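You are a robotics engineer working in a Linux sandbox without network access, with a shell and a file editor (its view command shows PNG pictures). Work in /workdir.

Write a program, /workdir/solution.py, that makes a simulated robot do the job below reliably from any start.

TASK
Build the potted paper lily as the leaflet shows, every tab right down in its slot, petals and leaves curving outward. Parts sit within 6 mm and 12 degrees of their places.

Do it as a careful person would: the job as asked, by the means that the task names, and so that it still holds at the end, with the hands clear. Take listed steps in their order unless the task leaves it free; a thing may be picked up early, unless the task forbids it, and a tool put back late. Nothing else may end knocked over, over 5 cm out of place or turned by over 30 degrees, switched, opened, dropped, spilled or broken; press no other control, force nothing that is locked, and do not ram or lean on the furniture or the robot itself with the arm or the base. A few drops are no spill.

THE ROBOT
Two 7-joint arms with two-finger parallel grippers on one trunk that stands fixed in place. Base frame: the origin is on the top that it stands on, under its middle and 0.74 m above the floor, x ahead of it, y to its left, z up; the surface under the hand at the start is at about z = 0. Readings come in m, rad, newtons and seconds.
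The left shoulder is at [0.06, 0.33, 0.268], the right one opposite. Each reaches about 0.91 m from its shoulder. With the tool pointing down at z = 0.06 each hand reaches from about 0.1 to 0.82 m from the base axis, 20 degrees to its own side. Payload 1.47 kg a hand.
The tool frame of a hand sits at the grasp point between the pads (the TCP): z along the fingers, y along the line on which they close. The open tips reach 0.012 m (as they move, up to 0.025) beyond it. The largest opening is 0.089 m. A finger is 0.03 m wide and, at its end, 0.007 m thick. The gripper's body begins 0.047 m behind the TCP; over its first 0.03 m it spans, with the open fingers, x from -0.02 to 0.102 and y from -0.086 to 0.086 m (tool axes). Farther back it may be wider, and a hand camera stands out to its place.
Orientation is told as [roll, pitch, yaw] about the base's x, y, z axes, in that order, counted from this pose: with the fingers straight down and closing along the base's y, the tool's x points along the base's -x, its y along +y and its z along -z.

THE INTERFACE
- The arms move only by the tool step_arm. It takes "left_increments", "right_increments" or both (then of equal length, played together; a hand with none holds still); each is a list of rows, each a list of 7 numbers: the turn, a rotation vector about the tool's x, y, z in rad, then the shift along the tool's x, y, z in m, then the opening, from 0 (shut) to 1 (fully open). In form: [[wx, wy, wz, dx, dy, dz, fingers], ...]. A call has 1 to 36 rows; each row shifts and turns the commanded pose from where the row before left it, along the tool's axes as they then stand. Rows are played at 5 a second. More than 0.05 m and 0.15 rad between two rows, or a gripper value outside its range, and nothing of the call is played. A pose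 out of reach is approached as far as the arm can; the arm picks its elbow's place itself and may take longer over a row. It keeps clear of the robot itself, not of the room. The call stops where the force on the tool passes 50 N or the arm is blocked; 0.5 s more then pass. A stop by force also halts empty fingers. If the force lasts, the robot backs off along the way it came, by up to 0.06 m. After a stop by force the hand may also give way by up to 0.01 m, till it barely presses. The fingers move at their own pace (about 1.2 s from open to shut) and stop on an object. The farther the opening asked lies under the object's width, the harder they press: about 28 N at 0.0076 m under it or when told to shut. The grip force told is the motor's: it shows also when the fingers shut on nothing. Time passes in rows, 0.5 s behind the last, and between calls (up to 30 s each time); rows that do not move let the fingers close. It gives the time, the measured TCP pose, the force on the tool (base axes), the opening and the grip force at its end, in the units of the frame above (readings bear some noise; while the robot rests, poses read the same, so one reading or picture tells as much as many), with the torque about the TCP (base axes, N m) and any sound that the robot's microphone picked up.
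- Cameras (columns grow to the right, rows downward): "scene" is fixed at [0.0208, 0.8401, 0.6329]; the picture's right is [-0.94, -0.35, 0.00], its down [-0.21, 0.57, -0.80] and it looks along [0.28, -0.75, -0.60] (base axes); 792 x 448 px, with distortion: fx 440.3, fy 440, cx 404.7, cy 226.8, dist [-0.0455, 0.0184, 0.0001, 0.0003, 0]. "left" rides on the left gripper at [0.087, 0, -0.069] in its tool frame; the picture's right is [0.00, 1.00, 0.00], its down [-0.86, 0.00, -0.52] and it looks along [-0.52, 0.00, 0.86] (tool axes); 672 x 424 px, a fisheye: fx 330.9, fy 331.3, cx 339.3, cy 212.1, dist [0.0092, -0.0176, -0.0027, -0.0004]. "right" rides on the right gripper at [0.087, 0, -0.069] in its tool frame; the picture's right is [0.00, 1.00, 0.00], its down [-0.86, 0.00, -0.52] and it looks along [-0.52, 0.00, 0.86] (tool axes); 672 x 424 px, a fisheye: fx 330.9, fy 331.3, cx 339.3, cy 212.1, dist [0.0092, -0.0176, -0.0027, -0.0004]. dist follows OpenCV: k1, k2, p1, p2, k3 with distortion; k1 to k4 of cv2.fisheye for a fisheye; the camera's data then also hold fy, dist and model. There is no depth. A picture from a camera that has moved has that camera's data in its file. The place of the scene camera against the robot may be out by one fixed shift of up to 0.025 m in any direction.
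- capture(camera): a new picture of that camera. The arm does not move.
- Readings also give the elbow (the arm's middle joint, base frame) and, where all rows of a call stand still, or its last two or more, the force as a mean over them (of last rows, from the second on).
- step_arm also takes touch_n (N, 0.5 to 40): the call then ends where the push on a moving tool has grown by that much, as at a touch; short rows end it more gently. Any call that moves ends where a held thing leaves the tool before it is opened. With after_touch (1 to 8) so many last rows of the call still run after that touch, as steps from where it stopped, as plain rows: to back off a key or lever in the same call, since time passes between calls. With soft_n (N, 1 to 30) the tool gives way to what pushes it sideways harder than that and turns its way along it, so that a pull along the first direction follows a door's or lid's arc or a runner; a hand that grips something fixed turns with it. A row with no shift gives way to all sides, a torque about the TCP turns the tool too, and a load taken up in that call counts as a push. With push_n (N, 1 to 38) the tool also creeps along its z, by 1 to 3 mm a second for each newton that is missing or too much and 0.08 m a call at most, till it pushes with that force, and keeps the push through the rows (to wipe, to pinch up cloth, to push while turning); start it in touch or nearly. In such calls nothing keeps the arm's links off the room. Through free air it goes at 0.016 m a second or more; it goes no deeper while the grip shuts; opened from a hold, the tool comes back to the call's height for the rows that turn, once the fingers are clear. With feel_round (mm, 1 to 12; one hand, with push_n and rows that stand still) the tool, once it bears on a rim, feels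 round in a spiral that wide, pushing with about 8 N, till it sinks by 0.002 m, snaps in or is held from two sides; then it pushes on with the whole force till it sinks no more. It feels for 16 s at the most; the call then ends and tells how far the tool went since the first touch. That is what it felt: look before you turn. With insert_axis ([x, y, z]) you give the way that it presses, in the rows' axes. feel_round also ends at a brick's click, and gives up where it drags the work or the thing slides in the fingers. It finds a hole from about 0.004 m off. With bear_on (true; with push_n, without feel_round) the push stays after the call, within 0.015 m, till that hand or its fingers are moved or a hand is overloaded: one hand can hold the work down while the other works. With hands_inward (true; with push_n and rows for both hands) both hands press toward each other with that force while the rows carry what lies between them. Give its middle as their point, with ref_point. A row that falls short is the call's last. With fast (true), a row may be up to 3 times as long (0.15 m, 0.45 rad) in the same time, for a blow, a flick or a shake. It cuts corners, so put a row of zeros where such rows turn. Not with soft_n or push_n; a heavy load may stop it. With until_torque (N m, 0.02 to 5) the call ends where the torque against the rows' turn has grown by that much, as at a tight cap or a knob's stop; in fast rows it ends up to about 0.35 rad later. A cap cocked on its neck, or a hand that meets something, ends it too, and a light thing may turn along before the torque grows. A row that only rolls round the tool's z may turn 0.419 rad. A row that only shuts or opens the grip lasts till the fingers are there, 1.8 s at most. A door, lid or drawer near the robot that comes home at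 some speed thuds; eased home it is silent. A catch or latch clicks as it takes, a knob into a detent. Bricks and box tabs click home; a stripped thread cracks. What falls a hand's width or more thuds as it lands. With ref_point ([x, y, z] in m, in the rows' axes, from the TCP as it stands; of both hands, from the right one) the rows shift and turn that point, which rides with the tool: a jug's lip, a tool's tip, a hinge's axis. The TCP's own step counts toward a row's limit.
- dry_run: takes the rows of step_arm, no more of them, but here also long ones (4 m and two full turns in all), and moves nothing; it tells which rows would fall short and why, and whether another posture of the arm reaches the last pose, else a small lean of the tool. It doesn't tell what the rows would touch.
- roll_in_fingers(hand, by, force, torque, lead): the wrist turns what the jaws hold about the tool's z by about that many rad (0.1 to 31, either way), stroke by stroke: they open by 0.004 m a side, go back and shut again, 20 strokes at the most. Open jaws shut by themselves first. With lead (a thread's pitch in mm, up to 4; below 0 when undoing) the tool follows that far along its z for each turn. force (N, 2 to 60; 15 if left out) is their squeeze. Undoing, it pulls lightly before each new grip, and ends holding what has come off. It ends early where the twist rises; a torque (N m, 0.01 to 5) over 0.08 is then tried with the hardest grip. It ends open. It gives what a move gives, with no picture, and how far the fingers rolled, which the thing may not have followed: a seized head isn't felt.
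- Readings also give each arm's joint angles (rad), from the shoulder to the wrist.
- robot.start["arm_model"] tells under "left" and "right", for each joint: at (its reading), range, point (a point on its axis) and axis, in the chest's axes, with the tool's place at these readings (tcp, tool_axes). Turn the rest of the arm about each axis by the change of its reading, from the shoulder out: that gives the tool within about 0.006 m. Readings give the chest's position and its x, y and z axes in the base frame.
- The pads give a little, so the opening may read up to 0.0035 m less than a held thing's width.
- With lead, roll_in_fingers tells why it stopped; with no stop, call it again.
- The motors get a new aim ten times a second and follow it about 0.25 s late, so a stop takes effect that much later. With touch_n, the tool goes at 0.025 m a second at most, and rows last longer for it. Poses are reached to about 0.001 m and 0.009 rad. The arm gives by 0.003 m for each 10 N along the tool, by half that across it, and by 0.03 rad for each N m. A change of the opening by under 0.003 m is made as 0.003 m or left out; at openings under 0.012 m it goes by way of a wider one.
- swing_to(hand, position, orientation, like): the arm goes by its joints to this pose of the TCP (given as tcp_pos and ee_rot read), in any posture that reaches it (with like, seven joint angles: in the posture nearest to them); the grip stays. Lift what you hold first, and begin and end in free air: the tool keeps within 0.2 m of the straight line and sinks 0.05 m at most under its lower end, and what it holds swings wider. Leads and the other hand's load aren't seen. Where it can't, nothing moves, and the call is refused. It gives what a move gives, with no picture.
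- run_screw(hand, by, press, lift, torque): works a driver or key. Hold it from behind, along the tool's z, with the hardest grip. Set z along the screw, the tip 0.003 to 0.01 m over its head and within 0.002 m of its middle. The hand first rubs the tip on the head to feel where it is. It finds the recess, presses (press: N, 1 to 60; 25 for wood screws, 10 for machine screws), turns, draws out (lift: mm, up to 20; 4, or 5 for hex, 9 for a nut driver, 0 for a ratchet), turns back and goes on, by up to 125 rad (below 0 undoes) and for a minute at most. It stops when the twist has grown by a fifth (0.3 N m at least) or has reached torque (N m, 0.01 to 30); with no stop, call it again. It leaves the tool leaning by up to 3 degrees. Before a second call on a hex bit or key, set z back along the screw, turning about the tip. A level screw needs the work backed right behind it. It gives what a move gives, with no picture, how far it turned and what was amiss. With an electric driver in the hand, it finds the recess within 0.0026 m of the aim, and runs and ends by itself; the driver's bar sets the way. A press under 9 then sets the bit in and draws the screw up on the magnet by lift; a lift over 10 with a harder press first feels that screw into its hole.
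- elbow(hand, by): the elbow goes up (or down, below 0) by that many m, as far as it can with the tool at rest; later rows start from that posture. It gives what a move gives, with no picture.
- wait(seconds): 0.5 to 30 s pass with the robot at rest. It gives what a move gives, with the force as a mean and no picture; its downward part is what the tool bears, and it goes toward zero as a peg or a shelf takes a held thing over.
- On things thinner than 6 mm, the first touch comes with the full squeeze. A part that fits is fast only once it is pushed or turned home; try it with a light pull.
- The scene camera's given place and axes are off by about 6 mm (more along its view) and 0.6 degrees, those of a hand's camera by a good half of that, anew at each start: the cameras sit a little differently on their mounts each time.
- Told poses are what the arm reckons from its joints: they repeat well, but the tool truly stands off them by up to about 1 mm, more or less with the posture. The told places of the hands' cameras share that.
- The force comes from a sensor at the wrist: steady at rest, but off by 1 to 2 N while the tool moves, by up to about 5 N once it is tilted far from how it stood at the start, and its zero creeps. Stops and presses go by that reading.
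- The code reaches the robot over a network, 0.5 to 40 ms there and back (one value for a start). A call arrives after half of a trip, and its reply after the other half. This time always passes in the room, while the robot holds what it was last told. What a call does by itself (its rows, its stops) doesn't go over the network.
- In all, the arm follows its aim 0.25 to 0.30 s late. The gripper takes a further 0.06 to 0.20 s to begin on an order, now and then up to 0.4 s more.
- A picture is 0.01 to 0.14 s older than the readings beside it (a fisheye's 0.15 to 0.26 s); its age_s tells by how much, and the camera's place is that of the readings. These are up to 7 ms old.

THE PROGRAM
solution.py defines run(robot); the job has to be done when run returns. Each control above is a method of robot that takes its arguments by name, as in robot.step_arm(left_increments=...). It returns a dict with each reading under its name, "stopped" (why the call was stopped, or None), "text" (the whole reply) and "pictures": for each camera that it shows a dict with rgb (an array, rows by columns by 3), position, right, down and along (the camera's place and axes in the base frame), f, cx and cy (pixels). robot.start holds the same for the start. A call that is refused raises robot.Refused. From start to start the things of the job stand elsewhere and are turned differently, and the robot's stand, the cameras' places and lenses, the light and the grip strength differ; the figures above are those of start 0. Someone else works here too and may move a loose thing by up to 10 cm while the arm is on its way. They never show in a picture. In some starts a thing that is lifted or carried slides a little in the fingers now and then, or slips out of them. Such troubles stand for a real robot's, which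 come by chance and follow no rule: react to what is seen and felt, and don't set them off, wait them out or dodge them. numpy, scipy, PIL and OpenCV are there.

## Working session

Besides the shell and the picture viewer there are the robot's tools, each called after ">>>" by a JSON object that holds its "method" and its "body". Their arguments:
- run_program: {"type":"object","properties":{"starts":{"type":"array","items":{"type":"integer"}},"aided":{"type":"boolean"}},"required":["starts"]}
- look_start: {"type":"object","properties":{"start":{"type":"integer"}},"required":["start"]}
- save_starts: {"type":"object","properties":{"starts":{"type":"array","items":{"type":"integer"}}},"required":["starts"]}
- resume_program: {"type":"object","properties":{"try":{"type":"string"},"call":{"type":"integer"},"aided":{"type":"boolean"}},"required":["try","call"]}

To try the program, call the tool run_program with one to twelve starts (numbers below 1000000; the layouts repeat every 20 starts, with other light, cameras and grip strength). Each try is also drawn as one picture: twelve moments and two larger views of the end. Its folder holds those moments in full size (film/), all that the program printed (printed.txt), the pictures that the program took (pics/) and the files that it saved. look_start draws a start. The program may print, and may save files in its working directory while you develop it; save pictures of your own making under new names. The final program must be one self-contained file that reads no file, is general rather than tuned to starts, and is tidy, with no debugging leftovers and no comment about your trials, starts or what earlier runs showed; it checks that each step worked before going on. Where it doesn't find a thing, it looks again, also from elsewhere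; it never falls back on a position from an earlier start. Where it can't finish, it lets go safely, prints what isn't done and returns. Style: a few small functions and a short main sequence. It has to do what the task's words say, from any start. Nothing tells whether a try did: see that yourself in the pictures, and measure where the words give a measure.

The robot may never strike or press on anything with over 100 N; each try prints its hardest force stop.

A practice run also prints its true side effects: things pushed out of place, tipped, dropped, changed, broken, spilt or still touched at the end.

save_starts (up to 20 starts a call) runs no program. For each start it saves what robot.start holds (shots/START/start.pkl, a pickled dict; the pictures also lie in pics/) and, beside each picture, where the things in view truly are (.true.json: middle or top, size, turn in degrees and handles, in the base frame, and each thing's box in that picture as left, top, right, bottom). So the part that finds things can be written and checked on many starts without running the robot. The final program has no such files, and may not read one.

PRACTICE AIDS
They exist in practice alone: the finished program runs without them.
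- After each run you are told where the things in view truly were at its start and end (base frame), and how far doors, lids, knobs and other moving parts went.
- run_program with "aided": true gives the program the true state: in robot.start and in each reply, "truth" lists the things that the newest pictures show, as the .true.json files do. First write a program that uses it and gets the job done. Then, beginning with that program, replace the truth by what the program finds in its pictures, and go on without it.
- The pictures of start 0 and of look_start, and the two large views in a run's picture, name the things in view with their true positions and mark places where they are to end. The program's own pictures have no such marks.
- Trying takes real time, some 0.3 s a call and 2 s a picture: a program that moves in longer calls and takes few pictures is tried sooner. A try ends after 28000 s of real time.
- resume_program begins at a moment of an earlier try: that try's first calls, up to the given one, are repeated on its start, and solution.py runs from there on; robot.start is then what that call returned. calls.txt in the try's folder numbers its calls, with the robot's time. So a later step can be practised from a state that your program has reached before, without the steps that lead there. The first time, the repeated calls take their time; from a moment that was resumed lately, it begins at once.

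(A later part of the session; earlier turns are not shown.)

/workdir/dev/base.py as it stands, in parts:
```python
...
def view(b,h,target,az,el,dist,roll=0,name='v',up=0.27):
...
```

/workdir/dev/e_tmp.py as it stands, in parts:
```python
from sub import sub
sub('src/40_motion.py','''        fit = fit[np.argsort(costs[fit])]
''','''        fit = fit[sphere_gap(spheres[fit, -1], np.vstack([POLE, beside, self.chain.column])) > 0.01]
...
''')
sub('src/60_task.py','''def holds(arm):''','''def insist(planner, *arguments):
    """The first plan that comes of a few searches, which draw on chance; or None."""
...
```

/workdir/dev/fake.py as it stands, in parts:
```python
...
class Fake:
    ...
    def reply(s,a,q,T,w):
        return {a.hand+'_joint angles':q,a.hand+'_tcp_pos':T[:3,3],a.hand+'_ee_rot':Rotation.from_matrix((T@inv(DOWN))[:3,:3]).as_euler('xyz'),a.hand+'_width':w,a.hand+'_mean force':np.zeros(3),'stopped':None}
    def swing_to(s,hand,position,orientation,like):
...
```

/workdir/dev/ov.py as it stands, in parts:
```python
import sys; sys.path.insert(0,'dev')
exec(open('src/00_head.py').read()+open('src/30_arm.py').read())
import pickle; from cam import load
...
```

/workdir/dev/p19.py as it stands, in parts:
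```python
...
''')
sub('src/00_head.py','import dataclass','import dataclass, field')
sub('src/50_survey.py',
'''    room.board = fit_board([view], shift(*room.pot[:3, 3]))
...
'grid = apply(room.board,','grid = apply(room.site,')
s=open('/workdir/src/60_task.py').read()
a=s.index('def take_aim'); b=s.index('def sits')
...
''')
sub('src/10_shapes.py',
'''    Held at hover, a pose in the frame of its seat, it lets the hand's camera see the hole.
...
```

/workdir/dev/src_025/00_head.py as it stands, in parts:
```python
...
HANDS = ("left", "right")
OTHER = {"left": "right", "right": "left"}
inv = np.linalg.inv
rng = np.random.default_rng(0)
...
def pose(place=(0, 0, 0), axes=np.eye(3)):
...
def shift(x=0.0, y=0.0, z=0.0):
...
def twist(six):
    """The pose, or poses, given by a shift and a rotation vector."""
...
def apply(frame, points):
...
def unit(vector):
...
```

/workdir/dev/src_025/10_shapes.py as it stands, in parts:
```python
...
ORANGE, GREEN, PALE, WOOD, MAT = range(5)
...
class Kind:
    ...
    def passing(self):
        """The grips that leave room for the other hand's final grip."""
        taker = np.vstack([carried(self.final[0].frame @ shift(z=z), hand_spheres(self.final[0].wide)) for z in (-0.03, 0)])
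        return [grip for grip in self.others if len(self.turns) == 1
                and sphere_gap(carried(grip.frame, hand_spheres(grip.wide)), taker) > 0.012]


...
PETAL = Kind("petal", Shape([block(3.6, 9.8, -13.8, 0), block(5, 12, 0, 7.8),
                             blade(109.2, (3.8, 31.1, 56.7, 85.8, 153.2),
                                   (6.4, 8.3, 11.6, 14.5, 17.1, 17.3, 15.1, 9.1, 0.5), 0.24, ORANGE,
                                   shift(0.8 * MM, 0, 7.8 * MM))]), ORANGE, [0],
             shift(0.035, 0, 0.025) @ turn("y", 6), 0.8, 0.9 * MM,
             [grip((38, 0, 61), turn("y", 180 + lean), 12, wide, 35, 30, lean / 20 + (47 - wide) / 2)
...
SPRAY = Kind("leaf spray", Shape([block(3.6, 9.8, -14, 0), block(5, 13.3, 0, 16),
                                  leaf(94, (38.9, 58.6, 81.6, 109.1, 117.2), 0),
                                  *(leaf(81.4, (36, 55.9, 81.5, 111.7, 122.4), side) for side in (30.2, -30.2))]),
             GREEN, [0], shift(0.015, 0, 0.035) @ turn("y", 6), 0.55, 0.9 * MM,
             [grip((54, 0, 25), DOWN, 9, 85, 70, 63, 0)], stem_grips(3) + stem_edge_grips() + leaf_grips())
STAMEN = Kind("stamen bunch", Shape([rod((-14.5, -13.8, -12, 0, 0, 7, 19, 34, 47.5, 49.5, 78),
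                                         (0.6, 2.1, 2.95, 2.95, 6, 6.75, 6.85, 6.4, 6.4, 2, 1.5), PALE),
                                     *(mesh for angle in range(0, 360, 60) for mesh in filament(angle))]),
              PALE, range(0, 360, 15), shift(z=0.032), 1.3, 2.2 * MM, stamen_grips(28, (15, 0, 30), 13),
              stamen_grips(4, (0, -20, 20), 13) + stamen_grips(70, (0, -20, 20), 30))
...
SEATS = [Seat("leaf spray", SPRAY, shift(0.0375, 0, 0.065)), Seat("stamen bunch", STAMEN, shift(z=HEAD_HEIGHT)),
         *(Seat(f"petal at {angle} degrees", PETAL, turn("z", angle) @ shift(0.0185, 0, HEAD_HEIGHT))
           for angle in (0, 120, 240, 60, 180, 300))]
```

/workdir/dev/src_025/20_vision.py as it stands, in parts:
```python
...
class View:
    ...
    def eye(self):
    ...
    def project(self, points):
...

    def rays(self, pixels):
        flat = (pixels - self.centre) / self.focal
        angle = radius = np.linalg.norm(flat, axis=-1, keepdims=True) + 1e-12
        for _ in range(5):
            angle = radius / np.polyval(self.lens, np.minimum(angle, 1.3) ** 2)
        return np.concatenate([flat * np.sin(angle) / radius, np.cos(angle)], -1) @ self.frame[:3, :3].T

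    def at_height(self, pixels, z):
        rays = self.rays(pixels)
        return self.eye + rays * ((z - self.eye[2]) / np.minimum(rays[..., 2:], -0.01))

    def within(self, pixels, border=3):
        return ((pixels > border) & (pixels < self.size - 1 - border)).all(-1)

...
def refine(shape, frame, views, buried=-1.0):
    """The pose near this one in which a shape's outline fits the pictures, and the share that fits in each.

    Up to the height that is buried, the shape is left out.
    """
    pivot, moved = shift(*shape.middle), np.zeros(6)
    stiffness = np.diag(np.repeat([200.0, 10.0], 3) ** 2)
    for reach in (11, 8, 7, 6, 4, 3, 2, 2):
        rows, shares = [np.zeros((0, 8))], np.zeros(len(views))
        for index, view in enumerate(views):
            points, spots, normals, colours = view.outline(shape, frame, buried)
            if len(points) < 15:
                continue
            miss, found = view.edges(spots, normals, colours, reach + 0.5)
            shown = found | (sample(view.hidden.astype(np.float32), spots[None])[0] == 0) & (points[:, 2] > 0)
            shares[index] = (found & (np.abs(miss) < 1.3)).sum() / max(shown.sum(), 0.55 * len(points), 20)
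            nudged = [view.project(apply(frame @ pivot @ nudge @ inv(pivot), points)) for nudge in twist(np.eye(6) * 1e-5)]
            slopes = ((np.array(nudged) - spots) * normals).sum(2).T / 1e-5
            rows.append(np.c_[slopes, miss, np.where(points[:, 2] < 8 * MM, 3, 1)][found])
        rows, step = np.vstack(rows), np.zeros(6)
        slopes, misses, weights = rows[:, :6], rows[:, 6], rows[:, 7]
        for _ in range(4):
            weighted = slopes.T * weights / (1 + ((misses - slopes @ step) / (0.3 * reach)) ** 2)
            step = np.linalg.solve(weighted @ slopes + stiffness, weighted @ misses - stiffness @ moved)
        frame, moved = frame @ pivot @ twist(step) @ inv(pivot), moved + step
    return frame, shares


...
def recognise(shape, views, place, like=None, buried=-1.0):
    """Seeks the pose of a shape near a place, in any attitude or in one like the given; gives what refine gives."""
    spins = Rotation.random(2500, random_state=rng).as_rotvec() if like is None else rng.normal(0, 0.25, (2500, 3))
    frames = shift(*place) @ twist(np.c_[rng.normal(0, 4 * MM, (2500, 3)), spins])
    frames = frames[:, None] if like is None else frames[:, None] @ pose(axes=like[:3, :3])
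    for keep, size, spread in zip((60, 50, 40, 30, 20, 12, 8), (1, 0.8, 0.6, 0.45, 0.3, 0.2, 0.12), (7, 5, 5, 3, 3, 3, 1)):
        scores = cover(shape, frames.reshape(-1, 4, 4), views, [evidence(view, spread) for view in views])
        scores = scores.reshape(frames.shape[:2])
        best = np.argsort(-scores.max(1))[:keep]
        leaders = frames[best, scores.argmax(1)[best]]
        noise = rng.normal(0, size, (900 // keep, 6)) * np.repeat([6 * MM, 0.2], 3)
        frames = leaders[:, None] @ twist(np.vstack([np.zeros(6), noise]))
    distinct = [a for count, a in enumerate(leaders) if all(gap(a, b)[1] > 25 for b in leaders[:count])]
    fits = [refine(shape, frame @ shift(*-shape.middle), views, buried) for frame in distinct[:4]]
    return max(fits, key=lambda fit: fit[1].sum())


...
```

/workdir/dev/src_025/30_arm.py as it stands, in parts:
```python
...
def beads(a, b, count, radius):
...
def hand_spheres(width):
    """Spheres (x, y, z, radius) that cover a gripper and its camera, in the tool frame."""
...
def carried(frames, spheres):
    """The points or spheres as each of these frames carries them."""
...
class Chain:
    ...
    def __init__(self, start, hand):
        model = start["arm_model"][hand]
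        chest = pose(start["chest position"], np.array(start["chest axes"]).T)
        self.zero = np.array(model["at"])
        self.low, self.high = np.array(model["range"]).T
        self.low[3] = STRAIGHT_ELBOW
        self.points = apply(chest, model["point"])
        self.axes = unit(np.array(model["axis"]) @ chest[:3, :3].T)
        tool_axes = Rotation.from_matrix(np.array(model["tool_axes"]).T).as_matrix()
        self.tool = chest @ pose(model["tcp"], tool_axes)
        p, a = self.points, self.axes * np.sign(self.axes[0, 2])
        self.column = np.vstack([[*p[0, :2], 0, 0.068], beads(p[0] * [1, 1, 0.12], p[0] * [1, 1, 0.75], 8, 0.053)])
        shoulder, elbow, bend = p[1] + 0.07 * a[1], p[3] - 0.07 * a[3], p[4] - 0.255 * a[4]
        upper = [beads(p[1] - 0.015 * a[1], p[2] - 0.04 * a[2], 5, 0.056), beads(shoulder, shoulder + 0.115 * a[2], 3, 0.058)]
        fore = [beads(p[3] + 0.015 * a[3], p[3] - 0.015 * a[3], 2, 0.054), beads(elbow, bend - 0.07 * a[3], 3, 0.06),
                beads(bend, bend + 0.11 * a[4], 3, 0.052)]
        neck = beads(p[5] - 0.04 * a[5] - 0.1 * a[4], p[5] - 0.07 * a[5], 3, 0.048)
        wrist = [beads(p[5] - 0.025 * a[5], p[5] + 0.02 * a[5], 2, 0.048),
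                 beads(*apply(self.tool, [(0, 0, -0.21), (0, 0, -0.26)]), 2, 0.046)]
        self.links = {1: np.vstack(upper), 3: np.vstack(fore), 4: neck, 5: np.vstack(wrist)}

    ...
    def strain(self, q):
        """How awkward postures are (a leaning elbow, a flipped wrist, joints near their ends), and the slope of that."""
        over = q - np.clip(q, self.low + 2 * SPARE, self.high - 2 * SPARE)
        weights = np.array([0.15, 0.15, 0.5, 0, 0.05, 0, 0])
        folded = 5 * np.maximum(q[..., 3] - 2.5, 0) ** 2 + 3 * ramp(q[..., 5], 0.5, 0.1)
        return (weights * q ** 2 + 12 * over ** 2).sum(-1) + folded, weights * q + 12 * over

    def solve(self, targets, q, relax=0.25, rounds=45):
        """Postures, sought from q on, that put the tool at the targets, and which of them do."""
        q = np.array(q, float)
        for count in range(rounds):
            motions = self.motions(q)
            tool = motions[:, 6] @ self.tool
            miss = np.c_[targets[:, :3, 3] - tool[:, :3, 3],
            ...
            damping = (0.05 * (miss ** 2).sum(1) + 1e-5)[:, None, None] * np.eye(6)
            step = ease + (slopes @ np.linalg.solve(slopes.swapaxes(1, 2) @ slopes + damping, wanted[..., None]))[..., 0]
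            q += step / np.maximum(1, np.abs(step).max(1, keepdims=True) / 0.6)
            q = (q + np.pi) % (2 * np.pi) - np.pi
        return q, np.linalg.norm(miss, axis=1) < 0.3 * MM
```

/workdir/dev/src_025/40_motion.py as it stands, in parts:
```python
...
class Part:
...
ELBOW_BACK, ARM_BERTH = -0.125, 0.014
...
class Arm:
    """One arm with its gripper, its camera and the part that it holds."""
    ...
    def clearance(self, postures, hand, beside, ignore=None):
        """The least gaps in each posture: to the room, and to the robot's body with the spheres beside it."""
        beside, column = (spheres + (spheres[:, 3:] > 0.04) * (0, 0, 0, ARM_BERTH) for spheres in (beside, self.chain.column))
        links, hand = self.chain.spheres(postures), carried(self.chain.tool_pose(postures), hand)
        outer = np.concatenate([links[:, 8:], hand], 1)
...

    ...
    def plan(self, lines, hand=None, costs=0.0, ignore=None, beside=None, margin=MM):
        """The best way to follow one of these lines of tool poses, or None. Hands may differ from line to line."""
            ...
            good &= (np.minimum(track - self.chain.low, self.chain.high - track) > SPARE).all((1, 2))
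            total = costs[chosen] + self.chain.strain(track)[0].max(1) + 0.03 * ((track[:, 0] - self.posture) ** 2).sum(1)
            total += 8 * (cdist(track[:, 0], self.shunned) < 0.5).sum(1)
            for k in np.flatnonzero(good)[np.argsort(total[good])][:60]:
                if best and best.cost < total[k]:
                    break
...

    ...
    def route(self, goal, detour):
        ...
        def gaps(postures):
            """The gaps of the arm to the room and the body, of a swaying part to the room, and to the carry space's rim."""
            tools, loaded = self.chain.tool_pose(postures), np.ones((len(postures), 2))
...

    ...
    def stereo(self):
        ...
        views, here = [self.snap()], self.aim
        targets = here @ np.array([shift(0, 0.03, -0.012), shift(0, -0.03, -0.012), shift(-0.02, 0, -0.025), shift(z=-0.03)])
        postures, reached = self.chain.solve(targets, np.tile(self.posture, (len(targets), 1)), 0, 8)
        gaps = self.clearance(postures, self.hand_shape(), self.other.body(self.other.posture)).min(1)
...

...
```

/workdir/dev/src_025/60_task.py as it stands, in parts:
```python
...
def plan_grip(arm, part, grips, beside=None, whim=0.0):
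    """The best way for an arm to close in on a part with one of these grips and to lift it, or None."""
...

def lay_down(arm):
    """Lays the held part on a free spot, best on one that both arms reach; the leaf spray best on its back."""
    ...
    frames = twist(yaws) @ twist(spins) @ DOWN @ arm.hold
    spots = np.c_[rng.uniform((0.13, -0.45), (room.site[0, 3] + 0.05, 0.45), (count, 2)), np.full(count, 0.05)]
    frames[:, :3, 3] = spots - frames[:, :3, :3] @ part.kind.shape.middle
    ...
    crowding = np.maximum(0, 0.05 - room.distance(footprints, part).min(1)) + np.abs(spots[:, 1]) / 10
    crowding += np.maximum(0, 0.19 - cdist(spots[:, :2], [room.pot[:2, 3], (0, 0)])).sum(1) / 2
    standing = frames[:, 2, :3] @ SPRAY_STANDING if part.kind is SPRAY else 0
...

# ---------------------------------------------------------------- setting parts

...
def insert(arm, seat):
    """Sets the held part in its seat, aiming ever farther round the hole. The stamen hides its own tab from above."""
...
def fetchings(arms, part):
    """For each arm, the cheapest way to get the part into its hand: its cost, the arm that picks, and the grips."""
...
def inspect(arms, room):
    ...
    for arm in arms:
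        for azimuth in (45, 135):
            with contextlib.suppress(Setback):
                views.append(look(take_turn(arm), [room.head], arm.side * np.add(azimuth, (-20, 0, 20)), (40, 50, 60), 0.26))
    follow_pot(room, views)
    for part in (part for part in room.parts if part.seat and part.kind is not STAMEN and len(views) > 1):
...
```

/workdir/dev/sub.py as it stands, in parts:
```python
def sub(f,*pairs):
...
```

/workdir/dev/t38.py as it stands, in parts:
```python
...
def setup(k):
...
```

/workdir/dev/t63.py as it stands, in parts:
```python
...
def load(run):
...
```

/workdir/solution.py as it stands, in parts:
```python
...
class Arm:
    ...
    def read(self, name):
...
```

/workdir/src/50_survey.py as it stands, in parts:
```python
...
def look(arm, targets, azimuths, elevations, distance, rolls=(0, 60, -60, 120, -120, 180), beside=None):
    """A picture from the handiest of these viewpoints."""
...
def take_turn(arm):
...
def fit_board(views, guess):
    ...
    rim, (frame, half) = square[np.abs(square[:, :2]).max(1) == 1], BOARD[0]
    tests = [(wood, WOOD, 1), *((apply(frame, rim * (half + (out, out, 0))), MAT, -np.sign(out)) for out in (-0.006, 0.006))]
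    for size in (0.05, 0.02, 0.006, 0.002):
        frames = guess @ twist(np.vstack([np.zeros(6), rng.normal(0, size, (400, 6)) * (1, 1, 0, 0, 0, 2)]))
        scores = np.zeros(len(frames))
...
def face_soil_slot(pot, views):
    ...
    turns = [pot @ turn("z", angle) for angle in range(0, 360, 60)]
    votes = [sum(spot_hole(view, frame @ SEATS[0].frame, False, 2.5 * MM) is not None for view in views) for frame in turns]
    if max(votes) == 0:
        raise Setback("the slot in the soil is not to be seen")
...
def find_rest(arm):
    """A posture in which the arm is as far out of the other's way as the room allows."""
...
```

```bash
cd /workdir && python3 - <<'E'
import sys; sys.path.insert(0,'dev')
from sub import sub
sub('src/00_head.py','OTHER = {"left": "right", "right": "left"}\n','')
sub('src/10_shapes.py',
"""        taker = np.vstack([carried(self.final[0].frame @ shift(z=z), hand_spheres(self.final[0].wide)) for z in (-0.03, 0)])
""","""        final = self.final[0]
        taker = np.vstack([carried(final.frame @ shift(z=z), hand_spheres(final.wide)) for z in (-0.03, 0)])
""")
sub('src/20_vision.py',
"""    def at_height(self, pixels, z):
        rays = self.rays(pixels)
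        return self.eye + rays * ((z - self.eye[2]) / np.minimum(rays[..., 2:], -0.01))

""","",
"""            nudged = [view.project(apply(frame @ pivot @ nudge @ inv(pivot), points)) for nudge in twist(np.eye(6) * 1e-5)]
""","""            nudged = [view.project(apply(frame @ pivot @ nudge @ inv(pivot), points))
                      for nudge in twist(np.eye(6) * 1e-5)]
""",
"""    for keep, size, spread in zip((60, 50, 40, 30, 20, 12, 8), (1, 0.8, 0.6, 0.45, 0.3, 0.2, 0.12), (7, 5, 5, 3, 3, 3, 1)):
""","""    rounds = (60, 1, 7), (50, 0.8, 5), (40, 0.6, 5), (30, 0.45, 3), (20, 0.3, 3), (12, 0.2, 3), (8, 0.12, 1)
    for keep, size, spread in rounds:
""")
sub('src/30_arm.py',
"""5, 0.056), beads(shoulder, shoulder""","""5, 0.056),
                 beads(shoulder, shoulder""",
"joints near their ends), and the slope of that.","joints near their ends), and its slope.",
"""            step = ease + (slopes @ np.linalg.solve(slopes.swapaxes(1, 2) @ slopes + damping, wanted[..., None]))[..., 0]
""","""            pull = np.linalg.solve(slopes.swapaxes(1, 2) @ slopes + damping, wanted[..., None])
            step = ease + (slopes @ pull)[..., 0]
""")
sub('src/40_motion.py',
"""(0, 0, 0, ARM_BERTH) for spheres in (beside, self.chain.column))""","""(0, 0, 0, ARM_BERTH)
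                          for spheres in (beside, self.chain.column))""",
"""            total = costs[chosen] + self.chain.strain(track)[0].max(1) + 0.03 * ((track[:, 0] - self.posture) ** 2).sum(1)
            total += 8 * (cdist(track[:, 0], self.shunned) < 0.5).sum(1)
""","""            total = costs[chosen] + self.chain.strain(track)[0].max(1)
            total += 0.03 * ((track[:, 0] - self.posture) ** 2).sum(1)
            total += 8 * (cdist(track[:, 0], self.shunned) < 0.5).sum(1)
""",
"The gaps of the arm to the room and the body, of a swaying part to the room, and to the carry space's rim.","The arm's gaps to room and body, a swaying part's gap to the room, and that to the carry space's rim.",
"""        targets = here @ np.array([shift(0, 0.03, -0.012), shift(0, -0.03, -0.012), shift(-0.02, 0, -0.025), shift(z=-0.03)])
""","""        asides = (0, 0.03, -0.012), (0, -0.03, -0.012), (-0.02, 0, -0.025), (0, 0, -0.03)
        targets = here @ np.array([shift(*aside) for aside in asides])
""")
sub('src/50_survey.py',
"""    tests = [(wood, WOOD, 1), *((apply(frame, rim * (half + (out, out, 0))), MAT, -np.sign(out)) for out in (-0.006, 0.006))]
""","""    tests = [(wood, WOOD, 1),
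             *((apply(frame, rim * (half + (out, out, 0))), MAT, -np.sign(out)) for out in (-0.006, 0.006))]
""",
"""is not None for view in views) for frame in turns]""","""is not None for view in views)
             for frame in turns]""")
sub('src/60_task.py',
"""        for azimuth in (45, 135):
            with contextlib.suppress(Setback):
                views.append(look(take_turn(arm), [room.head], arm.side * np.add(azimuth, (-20, 0, 20)), (40, 50, 60), 0.26))
""","""        for azimuths in np.array([(25, 45, 65), (115, 135, 155)]):
            with contextlib.suppress(Setback):
                views.append(look(take_turn(arm), [room.head], arm.side * azimuths, (40, 50, 60), 0.26))
""")
E
grep -n "\.rays(" src/*.py; dev/build.sh; awk 'length>120{print FILENAME":"FNR": "length}' src/*.py
```

```text
1632 solution.py
```

```bash
cd /workdir && python3 - <<'E'
import sys,re; sys.path.insert(0,'dev')
s=open('src/20_vision.py').read(); a=s.index('    def rays(self'); b=s.index('    def within(')
open('src/20_vision.py','w').write(s[:a]+s[b:])
E
dev/build.sh; python3 - <<'E'
import ast,re
s=open('/workdir/solution.py').read(); t=ast.parse(s)
used={n.id for n in ast.walk(t) if isinstance(n,ast.Name) and isinstance(n.ctx,ast.Load)}|{n.attr for n in ast.walk(t) if isinstance(n,ast.Attribute) and isinstance(n.ctx,ast.Load)}
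defs={n.name for n in ast.walk(t) if isinstance(n,(ast.FunctionDef,ast.ClassDef))}|{n.id for n in ast.walk(t) if isinstance(n,ast.Name) and isinstance(n.ctx,ast.Store)}|{n.attr for n in ast.walk(t) if isinstance(n,ast.Attribute) and isinstance(n.ctx,ast.Store)}|{a.asname or a.name for n in ast.walk(t) if isinstance(n,(ast.Import,ast.ImportFrom)) for a in n.names}|{a.arg for n in ast.walk(t) if isinstance(n,ast.arguments) for a in n.args}
import builtins
print('unused',defs-used); print('undefined',{n.id for n in ast.walk(t) if isinstance(n,ast.Name)}-defs-set(dir(builtins)))
E
dev/all.sh 0 18; rm -rf dev/src_026; cp -r src dev/src_026
```

```text
1625 solution.py
unused {'run', '_', '__init__'}
undefined {'arguments', 'refusal', 'setback', 'guard'}
== start 0|   carry 618 [-0.2  -0.29  0.06] [0.16 0.42 0.37] out 0.00|   swings 109 travel 39.0 time 80|
== start 18|   carry 677 [-0.18 -0.39  0.06] [0.23 0.53 0.68] out 0.12|   swings 113 travel 44.0 time 146|
```

>>> {"method": "run_program", "body": {"starts": [900,921,942,963,984,1005,1026,1047,1068,1089,1110,1131], "aided": false}}

```text
start 900: the program ran to its end; ended at 1121 s after 647 calls; force stops 0; side effects: none; picture: runs/026_start900/film.png
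truly, at the start (base frame, m): leaf spray middle [0.41, -0.116, 0.035], turned -90.0 degrees; stamen bunch middle [0.475, 0.177, 0.019], turned 124.0 degrees; lily petal middle [0.178, 0.166, 0.01], turned -7.0 degrees; lily petal middle [0.3, 0.305, 0.048], turned 0.0 degrees; lily petal middle [0.254, 0.471, 0.008], turned -115.0 degrees; lily petal middle [0.198, -0.087, 0.016], turned -7.0 degrees; lily petal middle [0.3, -0.155, 0.048], turned 0.0 degrees; lily petal middle [0.146, -0.2, 0.008], turned -5.0 degrees; lily pot middle [0.315, 0.075, 0.065], turned -90.0 degrees; lily project board middle [0.36, 0.075, 0.012], turned -90.0 degrees; lily leaflet middle [0.635, 0.075, 0.133], turned -90.0 degrees
truly, at the end (base frame, m): leaf spray middle [0.315, -0.003, 0.076], turned -90.0 degrees; stamen bunch middle [0.315, 0.075, 0.157], turned 136.0 degrees; lily petal middle [0.264, 0.046, 0.145], turned -150.0 degrees; lily petal middle [0.315, 0.016, 0.145], turned -90.0 degrees; lily petal middle [0.264, 0.104, 0.145], turned 150.0 degrees; lily petal middle [0.366, 0.104, 0.145], turned 30.0 degrees; lily petal middle [0.366, 0.046, 0.145], turned -30.0 degrees; lily petal middle [0.315, 0.134, 0.145], turned 90.0 degrees
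Trying again: the right arm stopped (right hand): the held thing left the tool; the commanded pose is now the measured one
Trying again: the right hand cannot get at the petal
The lily is built.

start 921: the program ran to its end; ended at 955 s after 541 calls; force stops 0; side effects: none; picture: runs/026_start921/film.png
truly, at the start (base frame, m): leaf spray middle [0.41, -0.316, 0.035], turned -90.0 degrees; stamen bunch middle [0.506, -0.053, 0.017], turned 173.0 degrees; lily petal middle [0.3, 0.035, 0.048], turned 0.0 degrees; lily petal middle [0.3, 0.105, 0.048], turned 0.0 degrees; lily petal middle [0.3, 0.175, 0.048], turned 0.0 degrees; lily petal middle [0.3, -0.285, 0.048], turned 0.0 degrees; lily petal middle [0.3, -0.355, 0.048], turned 0.0 degrees; lily petal middle [0.174, -0.443, 0.008], turned -43.0 degrees; lily pot middle [0.315, -0.125, 0.065], turned -90.0 degrees; lily project board middle [0.36, -0.125, 0.012], turned -90.0 degrees; lily leaflet middle [0.64, -0.144, 0.133], turned -90.0 degrees
truly, at the end (base frame, m): leaf spray middle [0.315, -0.203, 0.076], turned -90.0 degrees; stamen bunch middle [0.315, -0.125, 0.157], turned 135.0 degrees; lily petal middle [0.315, -0.183, 0.145], turned -90.0 degrees; lily petal middle [0.315, -0.066, 0.145], turned 90.0 degrees; lily petal middle [0.366, -0.154, 0.145], turned -30.0 degrees; lily petal middle [0.264, -0.154, 0.145], turned -150.0 degrees; lily petal middle [0.267, -0.096, 0.147], turned 150.0 degrees; lily petal middle [0.366, -0.096, 0.145], turned 30.0 degrees
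Trying again: the petal has to be laid where it can be taken better
The lily is built.

start 942: the program ran to its end; ended at 1444 s after 775 calls; force stops 0; side effects: none; picture: runs/026_start942/film.png
truly, at the start (base frame, m): leaf spray middle [0.36, -0.266, 0.035], turned -90.0 degrees; stamen bunch middle [0.321, 0.12, 0.019], turned 95.0 degrees; lily petal middle [0.25, 0.085, 0.048], turned 0.0 degrees; lily petal middle [0.01, 0.169, 0.008], turned -37.0 degrees; lily petal middle [0.235, 0.321, 0.01], turned 83.0 degrees; lily petal middle [0.25, -0.235, 0.048], turned 0.0 degrees; lily petal middle [0.25, -0.305, 0.048], turned 0.0 degrees; lily petal middle [0.25, -0.375, 0.048], turned 0.0 degrees; lily pot middle [0.265, -0.075, 0.065], turned -90.0 degrees; lily leaflet middle [0.594, -0.045, 0.133], turned -91.0 degrees; lily project board middle [0.31, -0.075, 0.012], turned -90.0 degrees
truly, at the end (base frame, m): leaf spray middle [0.265, -0.153, 0.076], turned -90.0 degrees; stamen bunch middle [0.265, -0.075, 0.157], turned 74.0 degrees; lily petal middle [0.265, -0.134, 0.145], turned -90.0 degrees; lily petal middle [0.316, -0.046, 0.145], turned 30.0 degrees; lily petal middle [0.214, -0.045, 0.145], turned 150.0 degrees; lily petal middle [0.265, -0.016, 0.145], turned 90.0 degrees; lily petal middle [0.316, -0.104, 0.145], turned -30.0 degrees; lily petal middle [0.214, -0.104, 0.145], turned -150.0 degrees
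Trying again: the stamen bunch has to be laid where it can be taken better
Trying again: the left hand cannot get at the stamen bunch
Trying again: the right hand cannot get at the stamen bunch
Trying again: the right hand cannot get at the stamen bunch
Trying again: the left hand cannot get at the stamen bunch
Trying again: the left hand cannot get at the stamen bunch
Trying again: the petal has to be laid where it can be taken better
Trying again: the petal has to be laid where it can be taken better
The lily is built.

start 963: the program ran to its end; ended at 975 s after 552 calls; force stops 0; side effects: none; picture: runs/026_start963/film.png
truly, at the start (base frame, m): leaf spray middle [0.41, -0.016, 0.035], turned -90.0 degrees; stamen bunch middle [0.458, 0.181, 0.019], turned 100.0 degrees; lily petal middle [0.196, 0.257, 0.011], turned 86.0 degrees; lily petal middle [0.3, 0.405, 0.048], turned 0.0 degrees; lily petal middle [0.221, 0.56, 0.007], turned -70.0 degrees; lily petal middle [0.151, 0.007, 0.008], turned -41.0 degrees; lily petal middle [0.3, -0.055, 0.048], turned 0.0 degrees; lily petal middle [0.111, -0.169, 0.008], turned -12.0 degrees; lily leaflet middle [0.636, 0.161, 0.133], turned -87.0 degrees; lily pot middle [0.315, 0.175, 0.065], turned -90.0 degrees; lily project board middle [0.36, 0.175, 0.012], turned -90.0 degrees
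truly, at the end (base frame, m): leaf spray middle [0.315, 0.097, 0.076], turned -90.0 degrees; stamen bunch middle [0.315, 0.175, 0.157], turned 136.0 degrees; lily petal middle [0.315, 0.116, 0.145], turned -90.0 degrees; lily petal middle [0.315, 0.234, 0.145], turned 90.0 degrees; lily petal middle [0.264, 0.146, 0.145], turned -150.0 degrees; lily petal middle [0.366, 0.146, 0.145], turned -30.0 degrees; lily petal middle [0.366, 0.204, 0.145], turned 30.0 degrees; lily petal middle [0.264, 0.204, 0.145], turned 150.0 degrees
The lily is built.

start 984: the program ran to its end; ended at 1410 s after 814 calls; force stops 0; side effects: none; picture: runs/026_start984/film.png
truly, at the start (base frame, m): leaf spray middle [0.36, -0.266, 0.035], turned -90.0 degrees; stamen bunch middle [0.367, 0.039, 0.019], turned 26.0 degrees; lily petal middle [0.25, 0.085, 0.048], turned 0.0 degrees; lily petal middle [0.25, 0.155, 0.048], turned 0.0 degrees; lily petal middle [0.091, 0.198, 0.008], turned -6.0 degrees; lily petal middle [0.145, -0.227, 0.017], turned -2.0 degrees; lily petal middle [0.25, -0.305, 0.048], turned 0.0 degrees; lily petal middle [0.255, -0.452, 0.018], turned 80.0 degrees; lily pot middle [0.265, -0.075, 0.065], turned -90.0 degrees; lily leaflet middle [0.581, -0.064, 0.133], turned -89.0 degrees; lily project board middle [0.31, -0.075, 0.012], turned -90.0 degrees
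truly, at the end (base frame, m): leaf spray middle [0.265, -0.153, 0.076], turned -90.0 degrees; stamen bunch middle [0.265, -0.075, 0.157], turned -150.0 degrees; lily petal middle [0.265, -0.134, 0.145], turned -90.0 degrees; lily petal middle [0.316, -0.104, 0.145], turned -30.0 degrees; lily petal middle [0.214, -0.046, 0.145], turned 150.0 degrees; lily petal middle [0.265, -0.016, 0.145], turned 90.0 degrees; lily petal middle [0.214, -0.104, 0.145], turned -150.0 degrees; lily petal middle [0.316, -0.046, 0.145], turned 30.0 degrees
Trying again: the left arm stopped in row 10 (left hand): the held thing left the tool; the commanded pose is now the measured one
Trying again: the left arm stopped (left hand): the held thing left the tool; the commanded pose is now the measured one
Trying again: the left hand missed the stamen bunch
Trying again: the right hand missed the stamen bunch
Trying again: the right hand missed the stamen bunch
Trying again: the petal has to be laid where it can be taken better
Trying again: the petal has to be laid where it can be taken better
The lily is built.

start 1005: the program ran to its end; ended at 854 s after 522 calls; force stops 0; side effects: none; picture: runs/026_start1005/film.png
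truly, at the start (base frame, m): leaf spray middle [0.41, -0.166, 0.035], turned -90.0 degrees; stamen bunch middle [0.376, 0.159, 0.019], turned -4.0 degrees; lily petal middle [0.3, 0.185, 0.048], turned 0.0 degrees; lily petal middle [0.3, 0.255, 0.048], turned 0.0 degrees; lily petal middle [0.3, 0.325, 0.048], turned 0.0 degrees; lily petal middle [0.174, -0.136, 0.012], turned 12.0 degrees; lily petal middle [0.3, -0.205, 0.048], turned 0.0 degrees; lily petal middle [0.3, -0.275, 0.048], turned 0.0 degrees; lily pot middle [0.315, 0.025, 0.065], turned -90.0 degrees; lily project board middle [0.36, 0.025, 0.012], turned -90.0 degrees; lily leaflet middle [0.639, 0.015, 0.133], turned -93.0 degrees
truly, at the end (base frame, m): leaf spray middle [0.315, -0.053, 0.076], turned -90.0 degrees; stamen bunch middle [0.315, 0.025, 0.157], turned -134.0 degrees; lily petal middle [0.315, -0.031, 0.147], turned -90.0 degrees; lily petal middle [0.264, -0.005, 0.145], turned -150.0 degrees; lily petal middle [0.366, -0.004, 0.145], turned -30.0 degrees; lily petal middle [0.315, 0.084, 0.145], turned 90.0 degrees; lily petal middle [0.366, 0.054, 0.145], turned 30.0 degrees; lily petal middle [0.264, 0.054, 0.145], turned 150.0 degrees
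Trying again: the right arm stopped in row 10 (right hand): the held thing left the tool; the commanded pose is now the measured one
The lily is built.

start 1026: the program ran to its end; ended at 956 s after 560 calls; force stops 0; side effects: none; picture: runs/026_start1026/film.png
truly, at the start (base frame, m): leaf spray middle [0.41, -0.116, 0.035], turned -90.0 degrees; stamen bunch middle [0.482, 0.126, 0.019], turned -127.0 degrees; lily petal middle [0.159, 0.126, 0.008], turned -21.0 degrees; lily petal middle [0.3, 0.305, 0.048], turned 0.0 degrees; lily petal middle [0.24, 0.451, 0.008], turned -103.0 degrees; lily petal middle [0.176, -0.066, 0.019], turned 37.0 degrees; lily petal middle [0.3, -0.155, 0.048], turned 0.0 degrees; lily petal middle [0.19, -0.209, 0.014], turned -93.0 degrees; lily leaflet middle [0.638, 0.009, 0.133], turned -89.0 degrees; lily pot middle [0.315, 0.075, 0.065], turned -90.0 degrees; lily project board middle [0.36, 0.075, 0.012], turned -90.0 degrees
truly, at the end (base frame, m): leaf spray middle [0.315, -0.003, 0.076], turned -90.0 degrees; stamen bunch middle [0.315, 0.075, 0.157], turned -133.0 degrees; lily petal middle [0.315, 0.134, 0.145], turned 90.0 degrees; lily petal middle [0.315, 0.016, 0.145], turned -90.0 degrees; lily petal middle [0.366, 0.046, 0.145], turned -30.0 degrees; lily petal middle [0.264, 0.105, 0.145], turned 150.0 degrees; lily petal middle [0.366, 0.104, 0.145], turned 30.0 degrees; lily petal middle [0.264, 0.046, 0.145], turned -150.0 degrees
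Trying again: the right hand cannot get at the petal
The lily is built.

start 1047: the program ran to its end; ended at 1116 s after 660 calls; force stops 0; side effects: none; picture: runs/026_start1047/film.png
truly, at the start (base frame, m): leaf spray middle [0.41, -0.216, 0.035], turned -90.0 degrees; stamen bunch middle [0.493, 0.069, 0.016], turned 10.0 degrees; lily petal middle [0.134, 0.152, 0.008], turned -79.0 degrees; lily petal middle [0.3, 0.205, 0.048], turned 0.0 degrees; lily petal middle [0.3, 0.275, 0.048], turned 0.0 degrees; lily petal middle [0.3, -0.185, 0.048], turned 0.0 degrees; lily petal middle [0.3, -0.255, 0.048], turned 0.0 degrees; lily petal middle [0.186, -0.358, 0.013], turned 4.0 degrees; lily pot middle [0.315, -0.025, 0.065], turned -90.0 degrees; lily leaflet middle [0.635, -0.025, 0.133], turned -90.0 degrees; lily project board middle [0.36, -0.025, 0.012], turned -90.0 degrees
truly, at the end (base frame, m): leaf spray middle [0.315, -0.103, 0.076], turned -90.0 degrees; stamen bunch middle [0.315, -0.025, 0.157], turned 120.0 degrees; lily petal middle [0.315, 0.034, 0.145], turned 90.0 degrees; lily petal middle [0.364, -0.053, 0.147], turned -30.0 degrees; lily petal middle [0.264, -0.054, 0.145], turned -150.0 degrees; lily petal middle [0.315, -0.084, 0.145], turned -90.0 degrees; lily petal middle [0.366, 0.004, 0.145], turned 30.0 degrees; lily petal middle [0.264, 0.004, 0.145], turned 150.0 degrees
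Trying again: the petal has to be laid where it can be taken better
Trying again: the right hand cannot set the petal at 300 degrees as it holds it
The lily is built.

start 1068: the program ran to its end; ended at 932 s after 555 calls; force stops 0; side effects: none; picture: runs/026_start1068/film.png
truly, at the start (base frame, m): leaf spray middle [0.41, -0.166, 0.035], turned -90.0 degrees; stamen bunch middle [0.374, 0.129, 0.019], turned 39.0 degrees; lily petal middle [0.3, 0.185, 0.048], turned 0.0 degrees; lily petal middle [0.3, 0.255, 0.048], turned 0.0 degrees; lily petal middle [0.3, 0.325, 0.048], turned 0.0 degrees; lily petal middle [0.3, -0.135, 0.048], turned 0.0 degrees; lily petal middle [0.3, -0.205, 0.048], turned 0.0 degrees; lily petal middle [0.239, -0.381, 0.032], turned 28.0 degrees; lily pot middle [0.315, 0.025, 0.065], turned -90.0 degrees; lily leaflet middle [0.64, -0.01, 0.133], turned -88.0 degrees; lily project board middle [0.36, 0.025, 0.012], turned -90.0 degrees
truly, at the end (base frame, m): leaf spray middle [0.315, -0.053, 0.076], turned -90.0 degrees; stamen bunch middle [0.315, 0.026, 0.157], turned 135.0 degrees; lily petal middle [0.315, -0.033, 0.145], turned -90.0 degrees; lily petal middle [0.364, -0.003, 0.147], turned -30.0 degrees; lily petal middle [0.267, -0.003, 0.147], turned -150.0 degrees; lily petal middle [0.315, 0.084, 0.145], turned 90.0 degrees; lily petal middle [0.366, 0.054, 0.145], turned 30.0 degrees; lily petal middle [0.264, 0.054, 0.145], turned 150.0 degrees
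Trying again: the petal has to be laid where it can be taken better
The lily is built.

start 1089: the program ran to its end; ended at 938 s after 547 calls; force stops 0; side effects: none; picture: runs/026_start1089/film.png
truly, at the start (base frame, m): leaf spray middle [0.36, -0.116, 0.035], turned -90.0 degrees; stamen bunch middle [0.326, 0.295, 0.019], turned -170.0 degrees; lily petal middle [0.25, 0.235, 0.048], turned 0.0 degrees; lily petal middle [0.25, 0.305, 0.048], turned 0.0 degrees; lily petal middle [0.25, 0.375, 0.048], turned 0.0 degrees; lily petal middle [0.25, -0.085, 0.048], turned 0.0 degrees; lily petal middle [0.25, -0.155, 0.048], turned 0.0 degrees; lily petal middle [0.298, -0.327, 0.006], turned -116.0 degrees; lily pot middle [0.265, 0.075, 0.065], turned -90.0 degrees; lily leaflet middle [0.59, 0.123, 0.133], turned -89.0 degrees; lily project board middle [0.31, 0.075, 0.012], turned -90.0 degrees
truly, at the end (base frame, m): leaf spray middle [0.265, -0.003, 0.076], turned -90.0 degrees; stamen bunch middle [0.265, 0.075, 0.157], turned 135.0 degrees; lily petal middle [0.265, 0.016, 0.145], turned -90.0 degrees; lily petal middle [0.265, 0.131, 0.147], turned 90.0 degrees; lily petal middle [0.316, 0.105, 0.145], turned 30.0 degrees; lily petal middle [0.214, 0.046, 0.145], turned -150.0 degrees; lily petal middle [0.316, 0.046, 0.145], turned -30.0 degrees; lily petal middle [0.214, 0.104, 0.145], turned 150.0 degrees
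Trying again: the petal has to be laid where it can be taken better
The lily is built.

start 1110: the program ran to its end; ended at 1045 s after 600 calls; force stops 0; side effects: none; picture: runs/026_start1110/film.png
truly, at the start (base frame, m): leaf spray middle [0.41, -0.166, 0.035], turned -90.0 degrees; stamen bunch middle [0.494, -0.088, 0.019], turned -109.0 degrees; lily petal middle [0.3, 0.185, 0.048], turned 0.0 degrees; lily petal middle [0.3, 0.255, 0.048], turned 0.0 degrees; lily petal middle [0.239, 0.423, 0.014], turned -70.0 degrees; lily petal middle [0.3, -0.135, 0.048], turned 0.0 degrees; lily petal middle [0.3, -0.205, 0.048], turned 0.0 degrees; lily petal middle [0.3, -0.275, 0.048], turned 0.0 degrees; lily pot middle [0.315, 0.025, 0.065], turned -90.0 degrees; lily project board middle [0.36, 0.025, 0.012], turned -90.0 degrees; lily leaflet middle [0.644, 0.011, 0.133], turned -89.0 degrees
truly, at the end (base frame, m): leaf spray middle [0.315, -0.053, 0.076], turned -90.0 degrees; stamen bunch middle [0.315, 0.026, 0.157], turned 134.0 degrees; lily petal middle [0.315, -0.033, 0.145], turned -90.0 degrees; lily petal middle [0.366, -0.004, 0.145], turned -30.0 degrees; lily petal middle [0.264, -0.004, 0.145], turned -150.0 degrees; lily petal middle [0.315, 0.084, 0.145], turned 90.0 degrees; lily petal middle [0.366, 0.054, 0.145], turned 30.0 degrees; lily petal middle [0.264, 0.055, 0.145], turned 150.0 degrees
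Trying again: the petal has to be laid where it can be taken better
The lily is built.

start 1131: the program ran to its end; ended at 984 s after 563 calls; force stops 0; side effects: none; picture: runs/026_start1131/film.png
truly, at the start (base frame, m): leaf spray middle [0.41, -0.166, 0.035], turned -90.0 degrees; stamen bunch middle [0.488, -0.06, 0.019], turned -89.0 degrees; lily petal middle [0.19, 0.065, 0.015], turned 0.0 degrees; lily petal middle [0.3, 0.255, 0.048], turned 0.0 degrees; lily petal middle [0.219, 0.432, 0.032], turned -115.0 degrees; lily petal middle [0.203, -0.061, 0.019], turned -7.0 degrees; lily petal middle [0.3, -0.205, 0.048], turned 0.0 degrees; lily petal middle [0.212, -0.304, 0.008], turned -32.0 degrees; lily pot middle [0.315, 0.025, 0.065], turned -90.0 degrees; lily project board middle [0.36, 0.025, 0.012], turned -90.0 degrees; lily leaflet middle [0.644, -0.016, 0.133], turned -92.0 degrees
truly, at the end (base frame, m): leaf spray middle [0.315, -0.053, 0.076], turned -90.0 degrees; stamen bunch middle [0.315, 0.025, 0.157], turned 137.0 degrees; lily petal middle [0.264, 0.054, 0.145], turned 150.0 degrees; lily petal middle [0.264, -0.004, 0.145], turned -150.0 degrees; lily petal middle [0.366, -0.004, 0.145], turned -30.0 degrees; lily petal middle [0.315, 0.084, 0.145], turned 90.0 degrees; lily petal middle [0.366, 0.054, 0.145], turned 30.0 degrees; lily petal middle [0.315, -0.031, 0.147], turned -90.0 degrees
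The lily is built.
```

View /workdir/runs/026_start942/film.png

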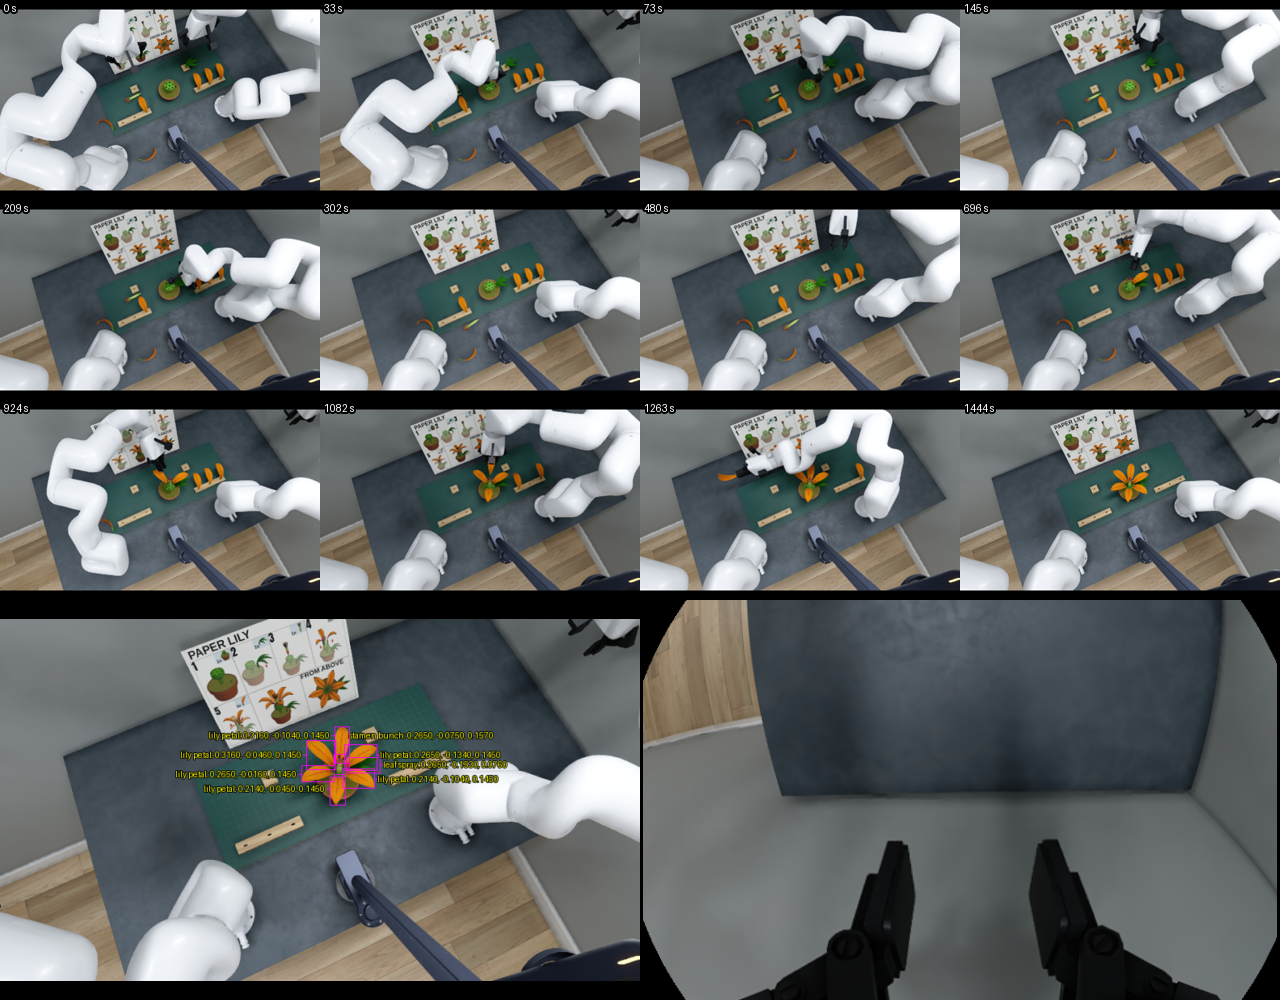

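```bash
cd /workdir; ls runs/026_start942 | head; ls runs/026_start942/pics | wc -l; sed -n 1,3p runs/026_start942/calls.txt | cut -c1-300; sed -n 95,135p runs/026_start942/calls.txt | cut -c1-170
```

```text
calls.txt
film
film.png
pics
printed.txt
solution.py
224
1 2.8 s swing_to
2 5.4 s swing_to
3 6.4 s wait
95 177.1 s swing_to
96 178.1 s wait
97 178.1 s capture
98 179.3 s step_arm
99 181.1 s step_arm
100 182.4 s step_arm
101 183.7 s step_arm
102 185.1 s step_arm
103 186.4 s step_arm
104 187.8 s step_arm
105 189.1 s step_arm
106 190.5 s step_arm
107 191.8 s step_arm
108 193.2 s step_arm
109 194.5 s step_arm
110 195.8 s step_arm
111 197.2 s step_arm
112 198.5 s step_arm
113 199.9 s step_arm
114 201.2 s step_arm
115 202.6 s step_arm
116 203.9 s step_arm
117 205.2 s step_arm
118 206.6 s step_arm
119 207.9 s step_arm
120 209.5 s step_arm
121 211.2 s step_arm
122 212.2 s wait
123 212.2 s capture
124 213.6 s swing_to
125 215.2 s swing_to
126 216.2 s wait
127 216.2 s capture
128 226.3 s step_arm
129 227.5 s swing_to
130 229.2 s swing_to
131 230.2 s wait
132 230.2 s capture
133 231.4 s step_arm
134 232.4 s wait
135 232.4 s capture
```

```bash
cd /workdir/dev; cat > t81.py <<'E'
from t38 import *
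import inspect as I_
K={k.name:k for k in (PETAL,SPRAY,STAMEN)}
class Stop(Exception): pass
def go(s,plan):
    s.laid=None if plan is None else plan.line[-1]@s.hold; raise Stop
Arm.go=go
src=open('/workdir/src/60_task.py').read(); src=src[src.index('def lay_down'):src.index('# ---------------------------------------------------------------- setting')]
V={'now':src,
   'old':src.replace('room.site[0, 3] + 0.05','0.45'),
   'mid':src.replace('(0.13, -0.45), (room.site[0, 3] + 0.05, 0.45)','(0.17, -0.45), (room.site[0, 3] + 0.12, 0.45)').replace("np.maximum(0, 0.19 - cdist","np.maximum(0, (0.17, 0.25) - cdist"),
   }
R=np.random.default_rng(int(sys.argv[1])); out={v:[] for v in V}; t=time.time()
while time.time()-t<500:
    k=R.integers(20); arms,room,rd,parts=setup(k); room.floor=0
    for a in arms: a.rest=find_rest(a); a.readings[a.hand+'_joint angles']=a.rest
    kind=(STAMEN,PETAL)[R.integers(2)]
    P=[Part(K[n],f) for n,f in parts if n!='leaf spray']; own=[p for p in P if p.kind is kind and p.frame[2,2]<.8]
    if not own: continue
    p=own[R.integers(len(own))]; room.parts=P+[Part(SPRAY,room.pot@SEATS[0].frame)]; f0=p.frame
    opts=[(pl.cost,i,pl) for i,a in enumerate(arms) for pl in [plan_grip(a,p,kind.others,None,2.)] if pl]
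    if not opts: continue
    _,i,pl=min(opts); a=arms[i]; g=kind.others[pl.index]
    for name,code in V.items():
        exec(code); p.frame=f0; a.load=p; a.hold=inv(g.frame); a.opening=g.asked; a.grip=g; a.readings[a.hand+'_width']=g.held
        try: lay_down(a)
        except Stop: pass
        a.load=None
        if a.laid is None: out[name].append((kind.name,k,None,[1000,1000])); continue
        p.frame=a.laid; up=unit([-.17,.96*np.sign(p.frame[2,1]),.22]) if p.kind is PETAL else unit(np.r_[p.frame[2,:2],.1]); m=p.middle
        Q=Rotation.align_vectors([[0,0,1]],[p.frame[:3,:3]@up])[0].as_matrix()@p.frame[:3,:3]; loc=apply(inv(room.board),m); on=abs(loc[0]-.045)<.15 and abs(loc[1])<.37
        p.frame=pose([m[0],m[1],(.0135 if p.kind is PETAL else .011)+.008*on],Q)@shift(*-p.kind.shape.middle)
        w=fetchings(arms,p); out[name].append((kind.name,k,m,[w[b][0] for b in arms]))
pickle.dump(out,open(f'/tmp/t81_{sys.argv[1]}.pkl','wb'))
E
export OMP_NUM_THREADS=1; python3 t81.py 1 & python3 t81.py 2; wait; cat > t82.py <<'E'
import pickle,glob,numpy as np
O=[pickle.load(open(f,'rb')) for f in glob.glob('/tmp/t81_*.pkl')]
for v in O[0]:
    for kind in ('stamen bunch','petal'):
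        L=[r for o in O for r in o[v] if r[0]==kind]; C=np.array([r[3] for r in L])
        print(v,kind,len(L),'nospot',sum(r[2] is None for r in L),'none %.2f'%(C.min(1)>=1000).mean(),'any direct %.2f'%(C.min(1)<12).mean(),'both direct %.2f'%(C.max(1)<12).mean(),'mean min %.1f'%np.minimum(C.min(1),20).mean(),'z %.3f'%np.mean([r[2][2] for r in L if r[2] is not None]))
E
python3 t82.py
```

```text
now stamen bunch 35 nospot 0 none 0.00 any direct 0.89 both direct 0.89 mean min 4.6 z 0.031
now petal 41 nospot 0 none 0.00 any direct 0.95 both direct 0.88 mean min 8.0 z 0.034
old stamen bunch 35 nospot 0 none 0.00 any direct 1.00 both direct 1.00 mean min 2.5 z 0.030
old petal 41 nospot 0 none 0.00 any direct 0.93 both direct 0.90 mean min 7.2 z 0.033
mid stamen bunch 35 nospot 0 none 0.00 any direct 0.97 both direct 0.94 mean min 2.7 z 0.029
mid petal 41 nospot 0 none 0.00 any direct 0.93 both direct 0.85 mean min 6.8 z 0.035
```

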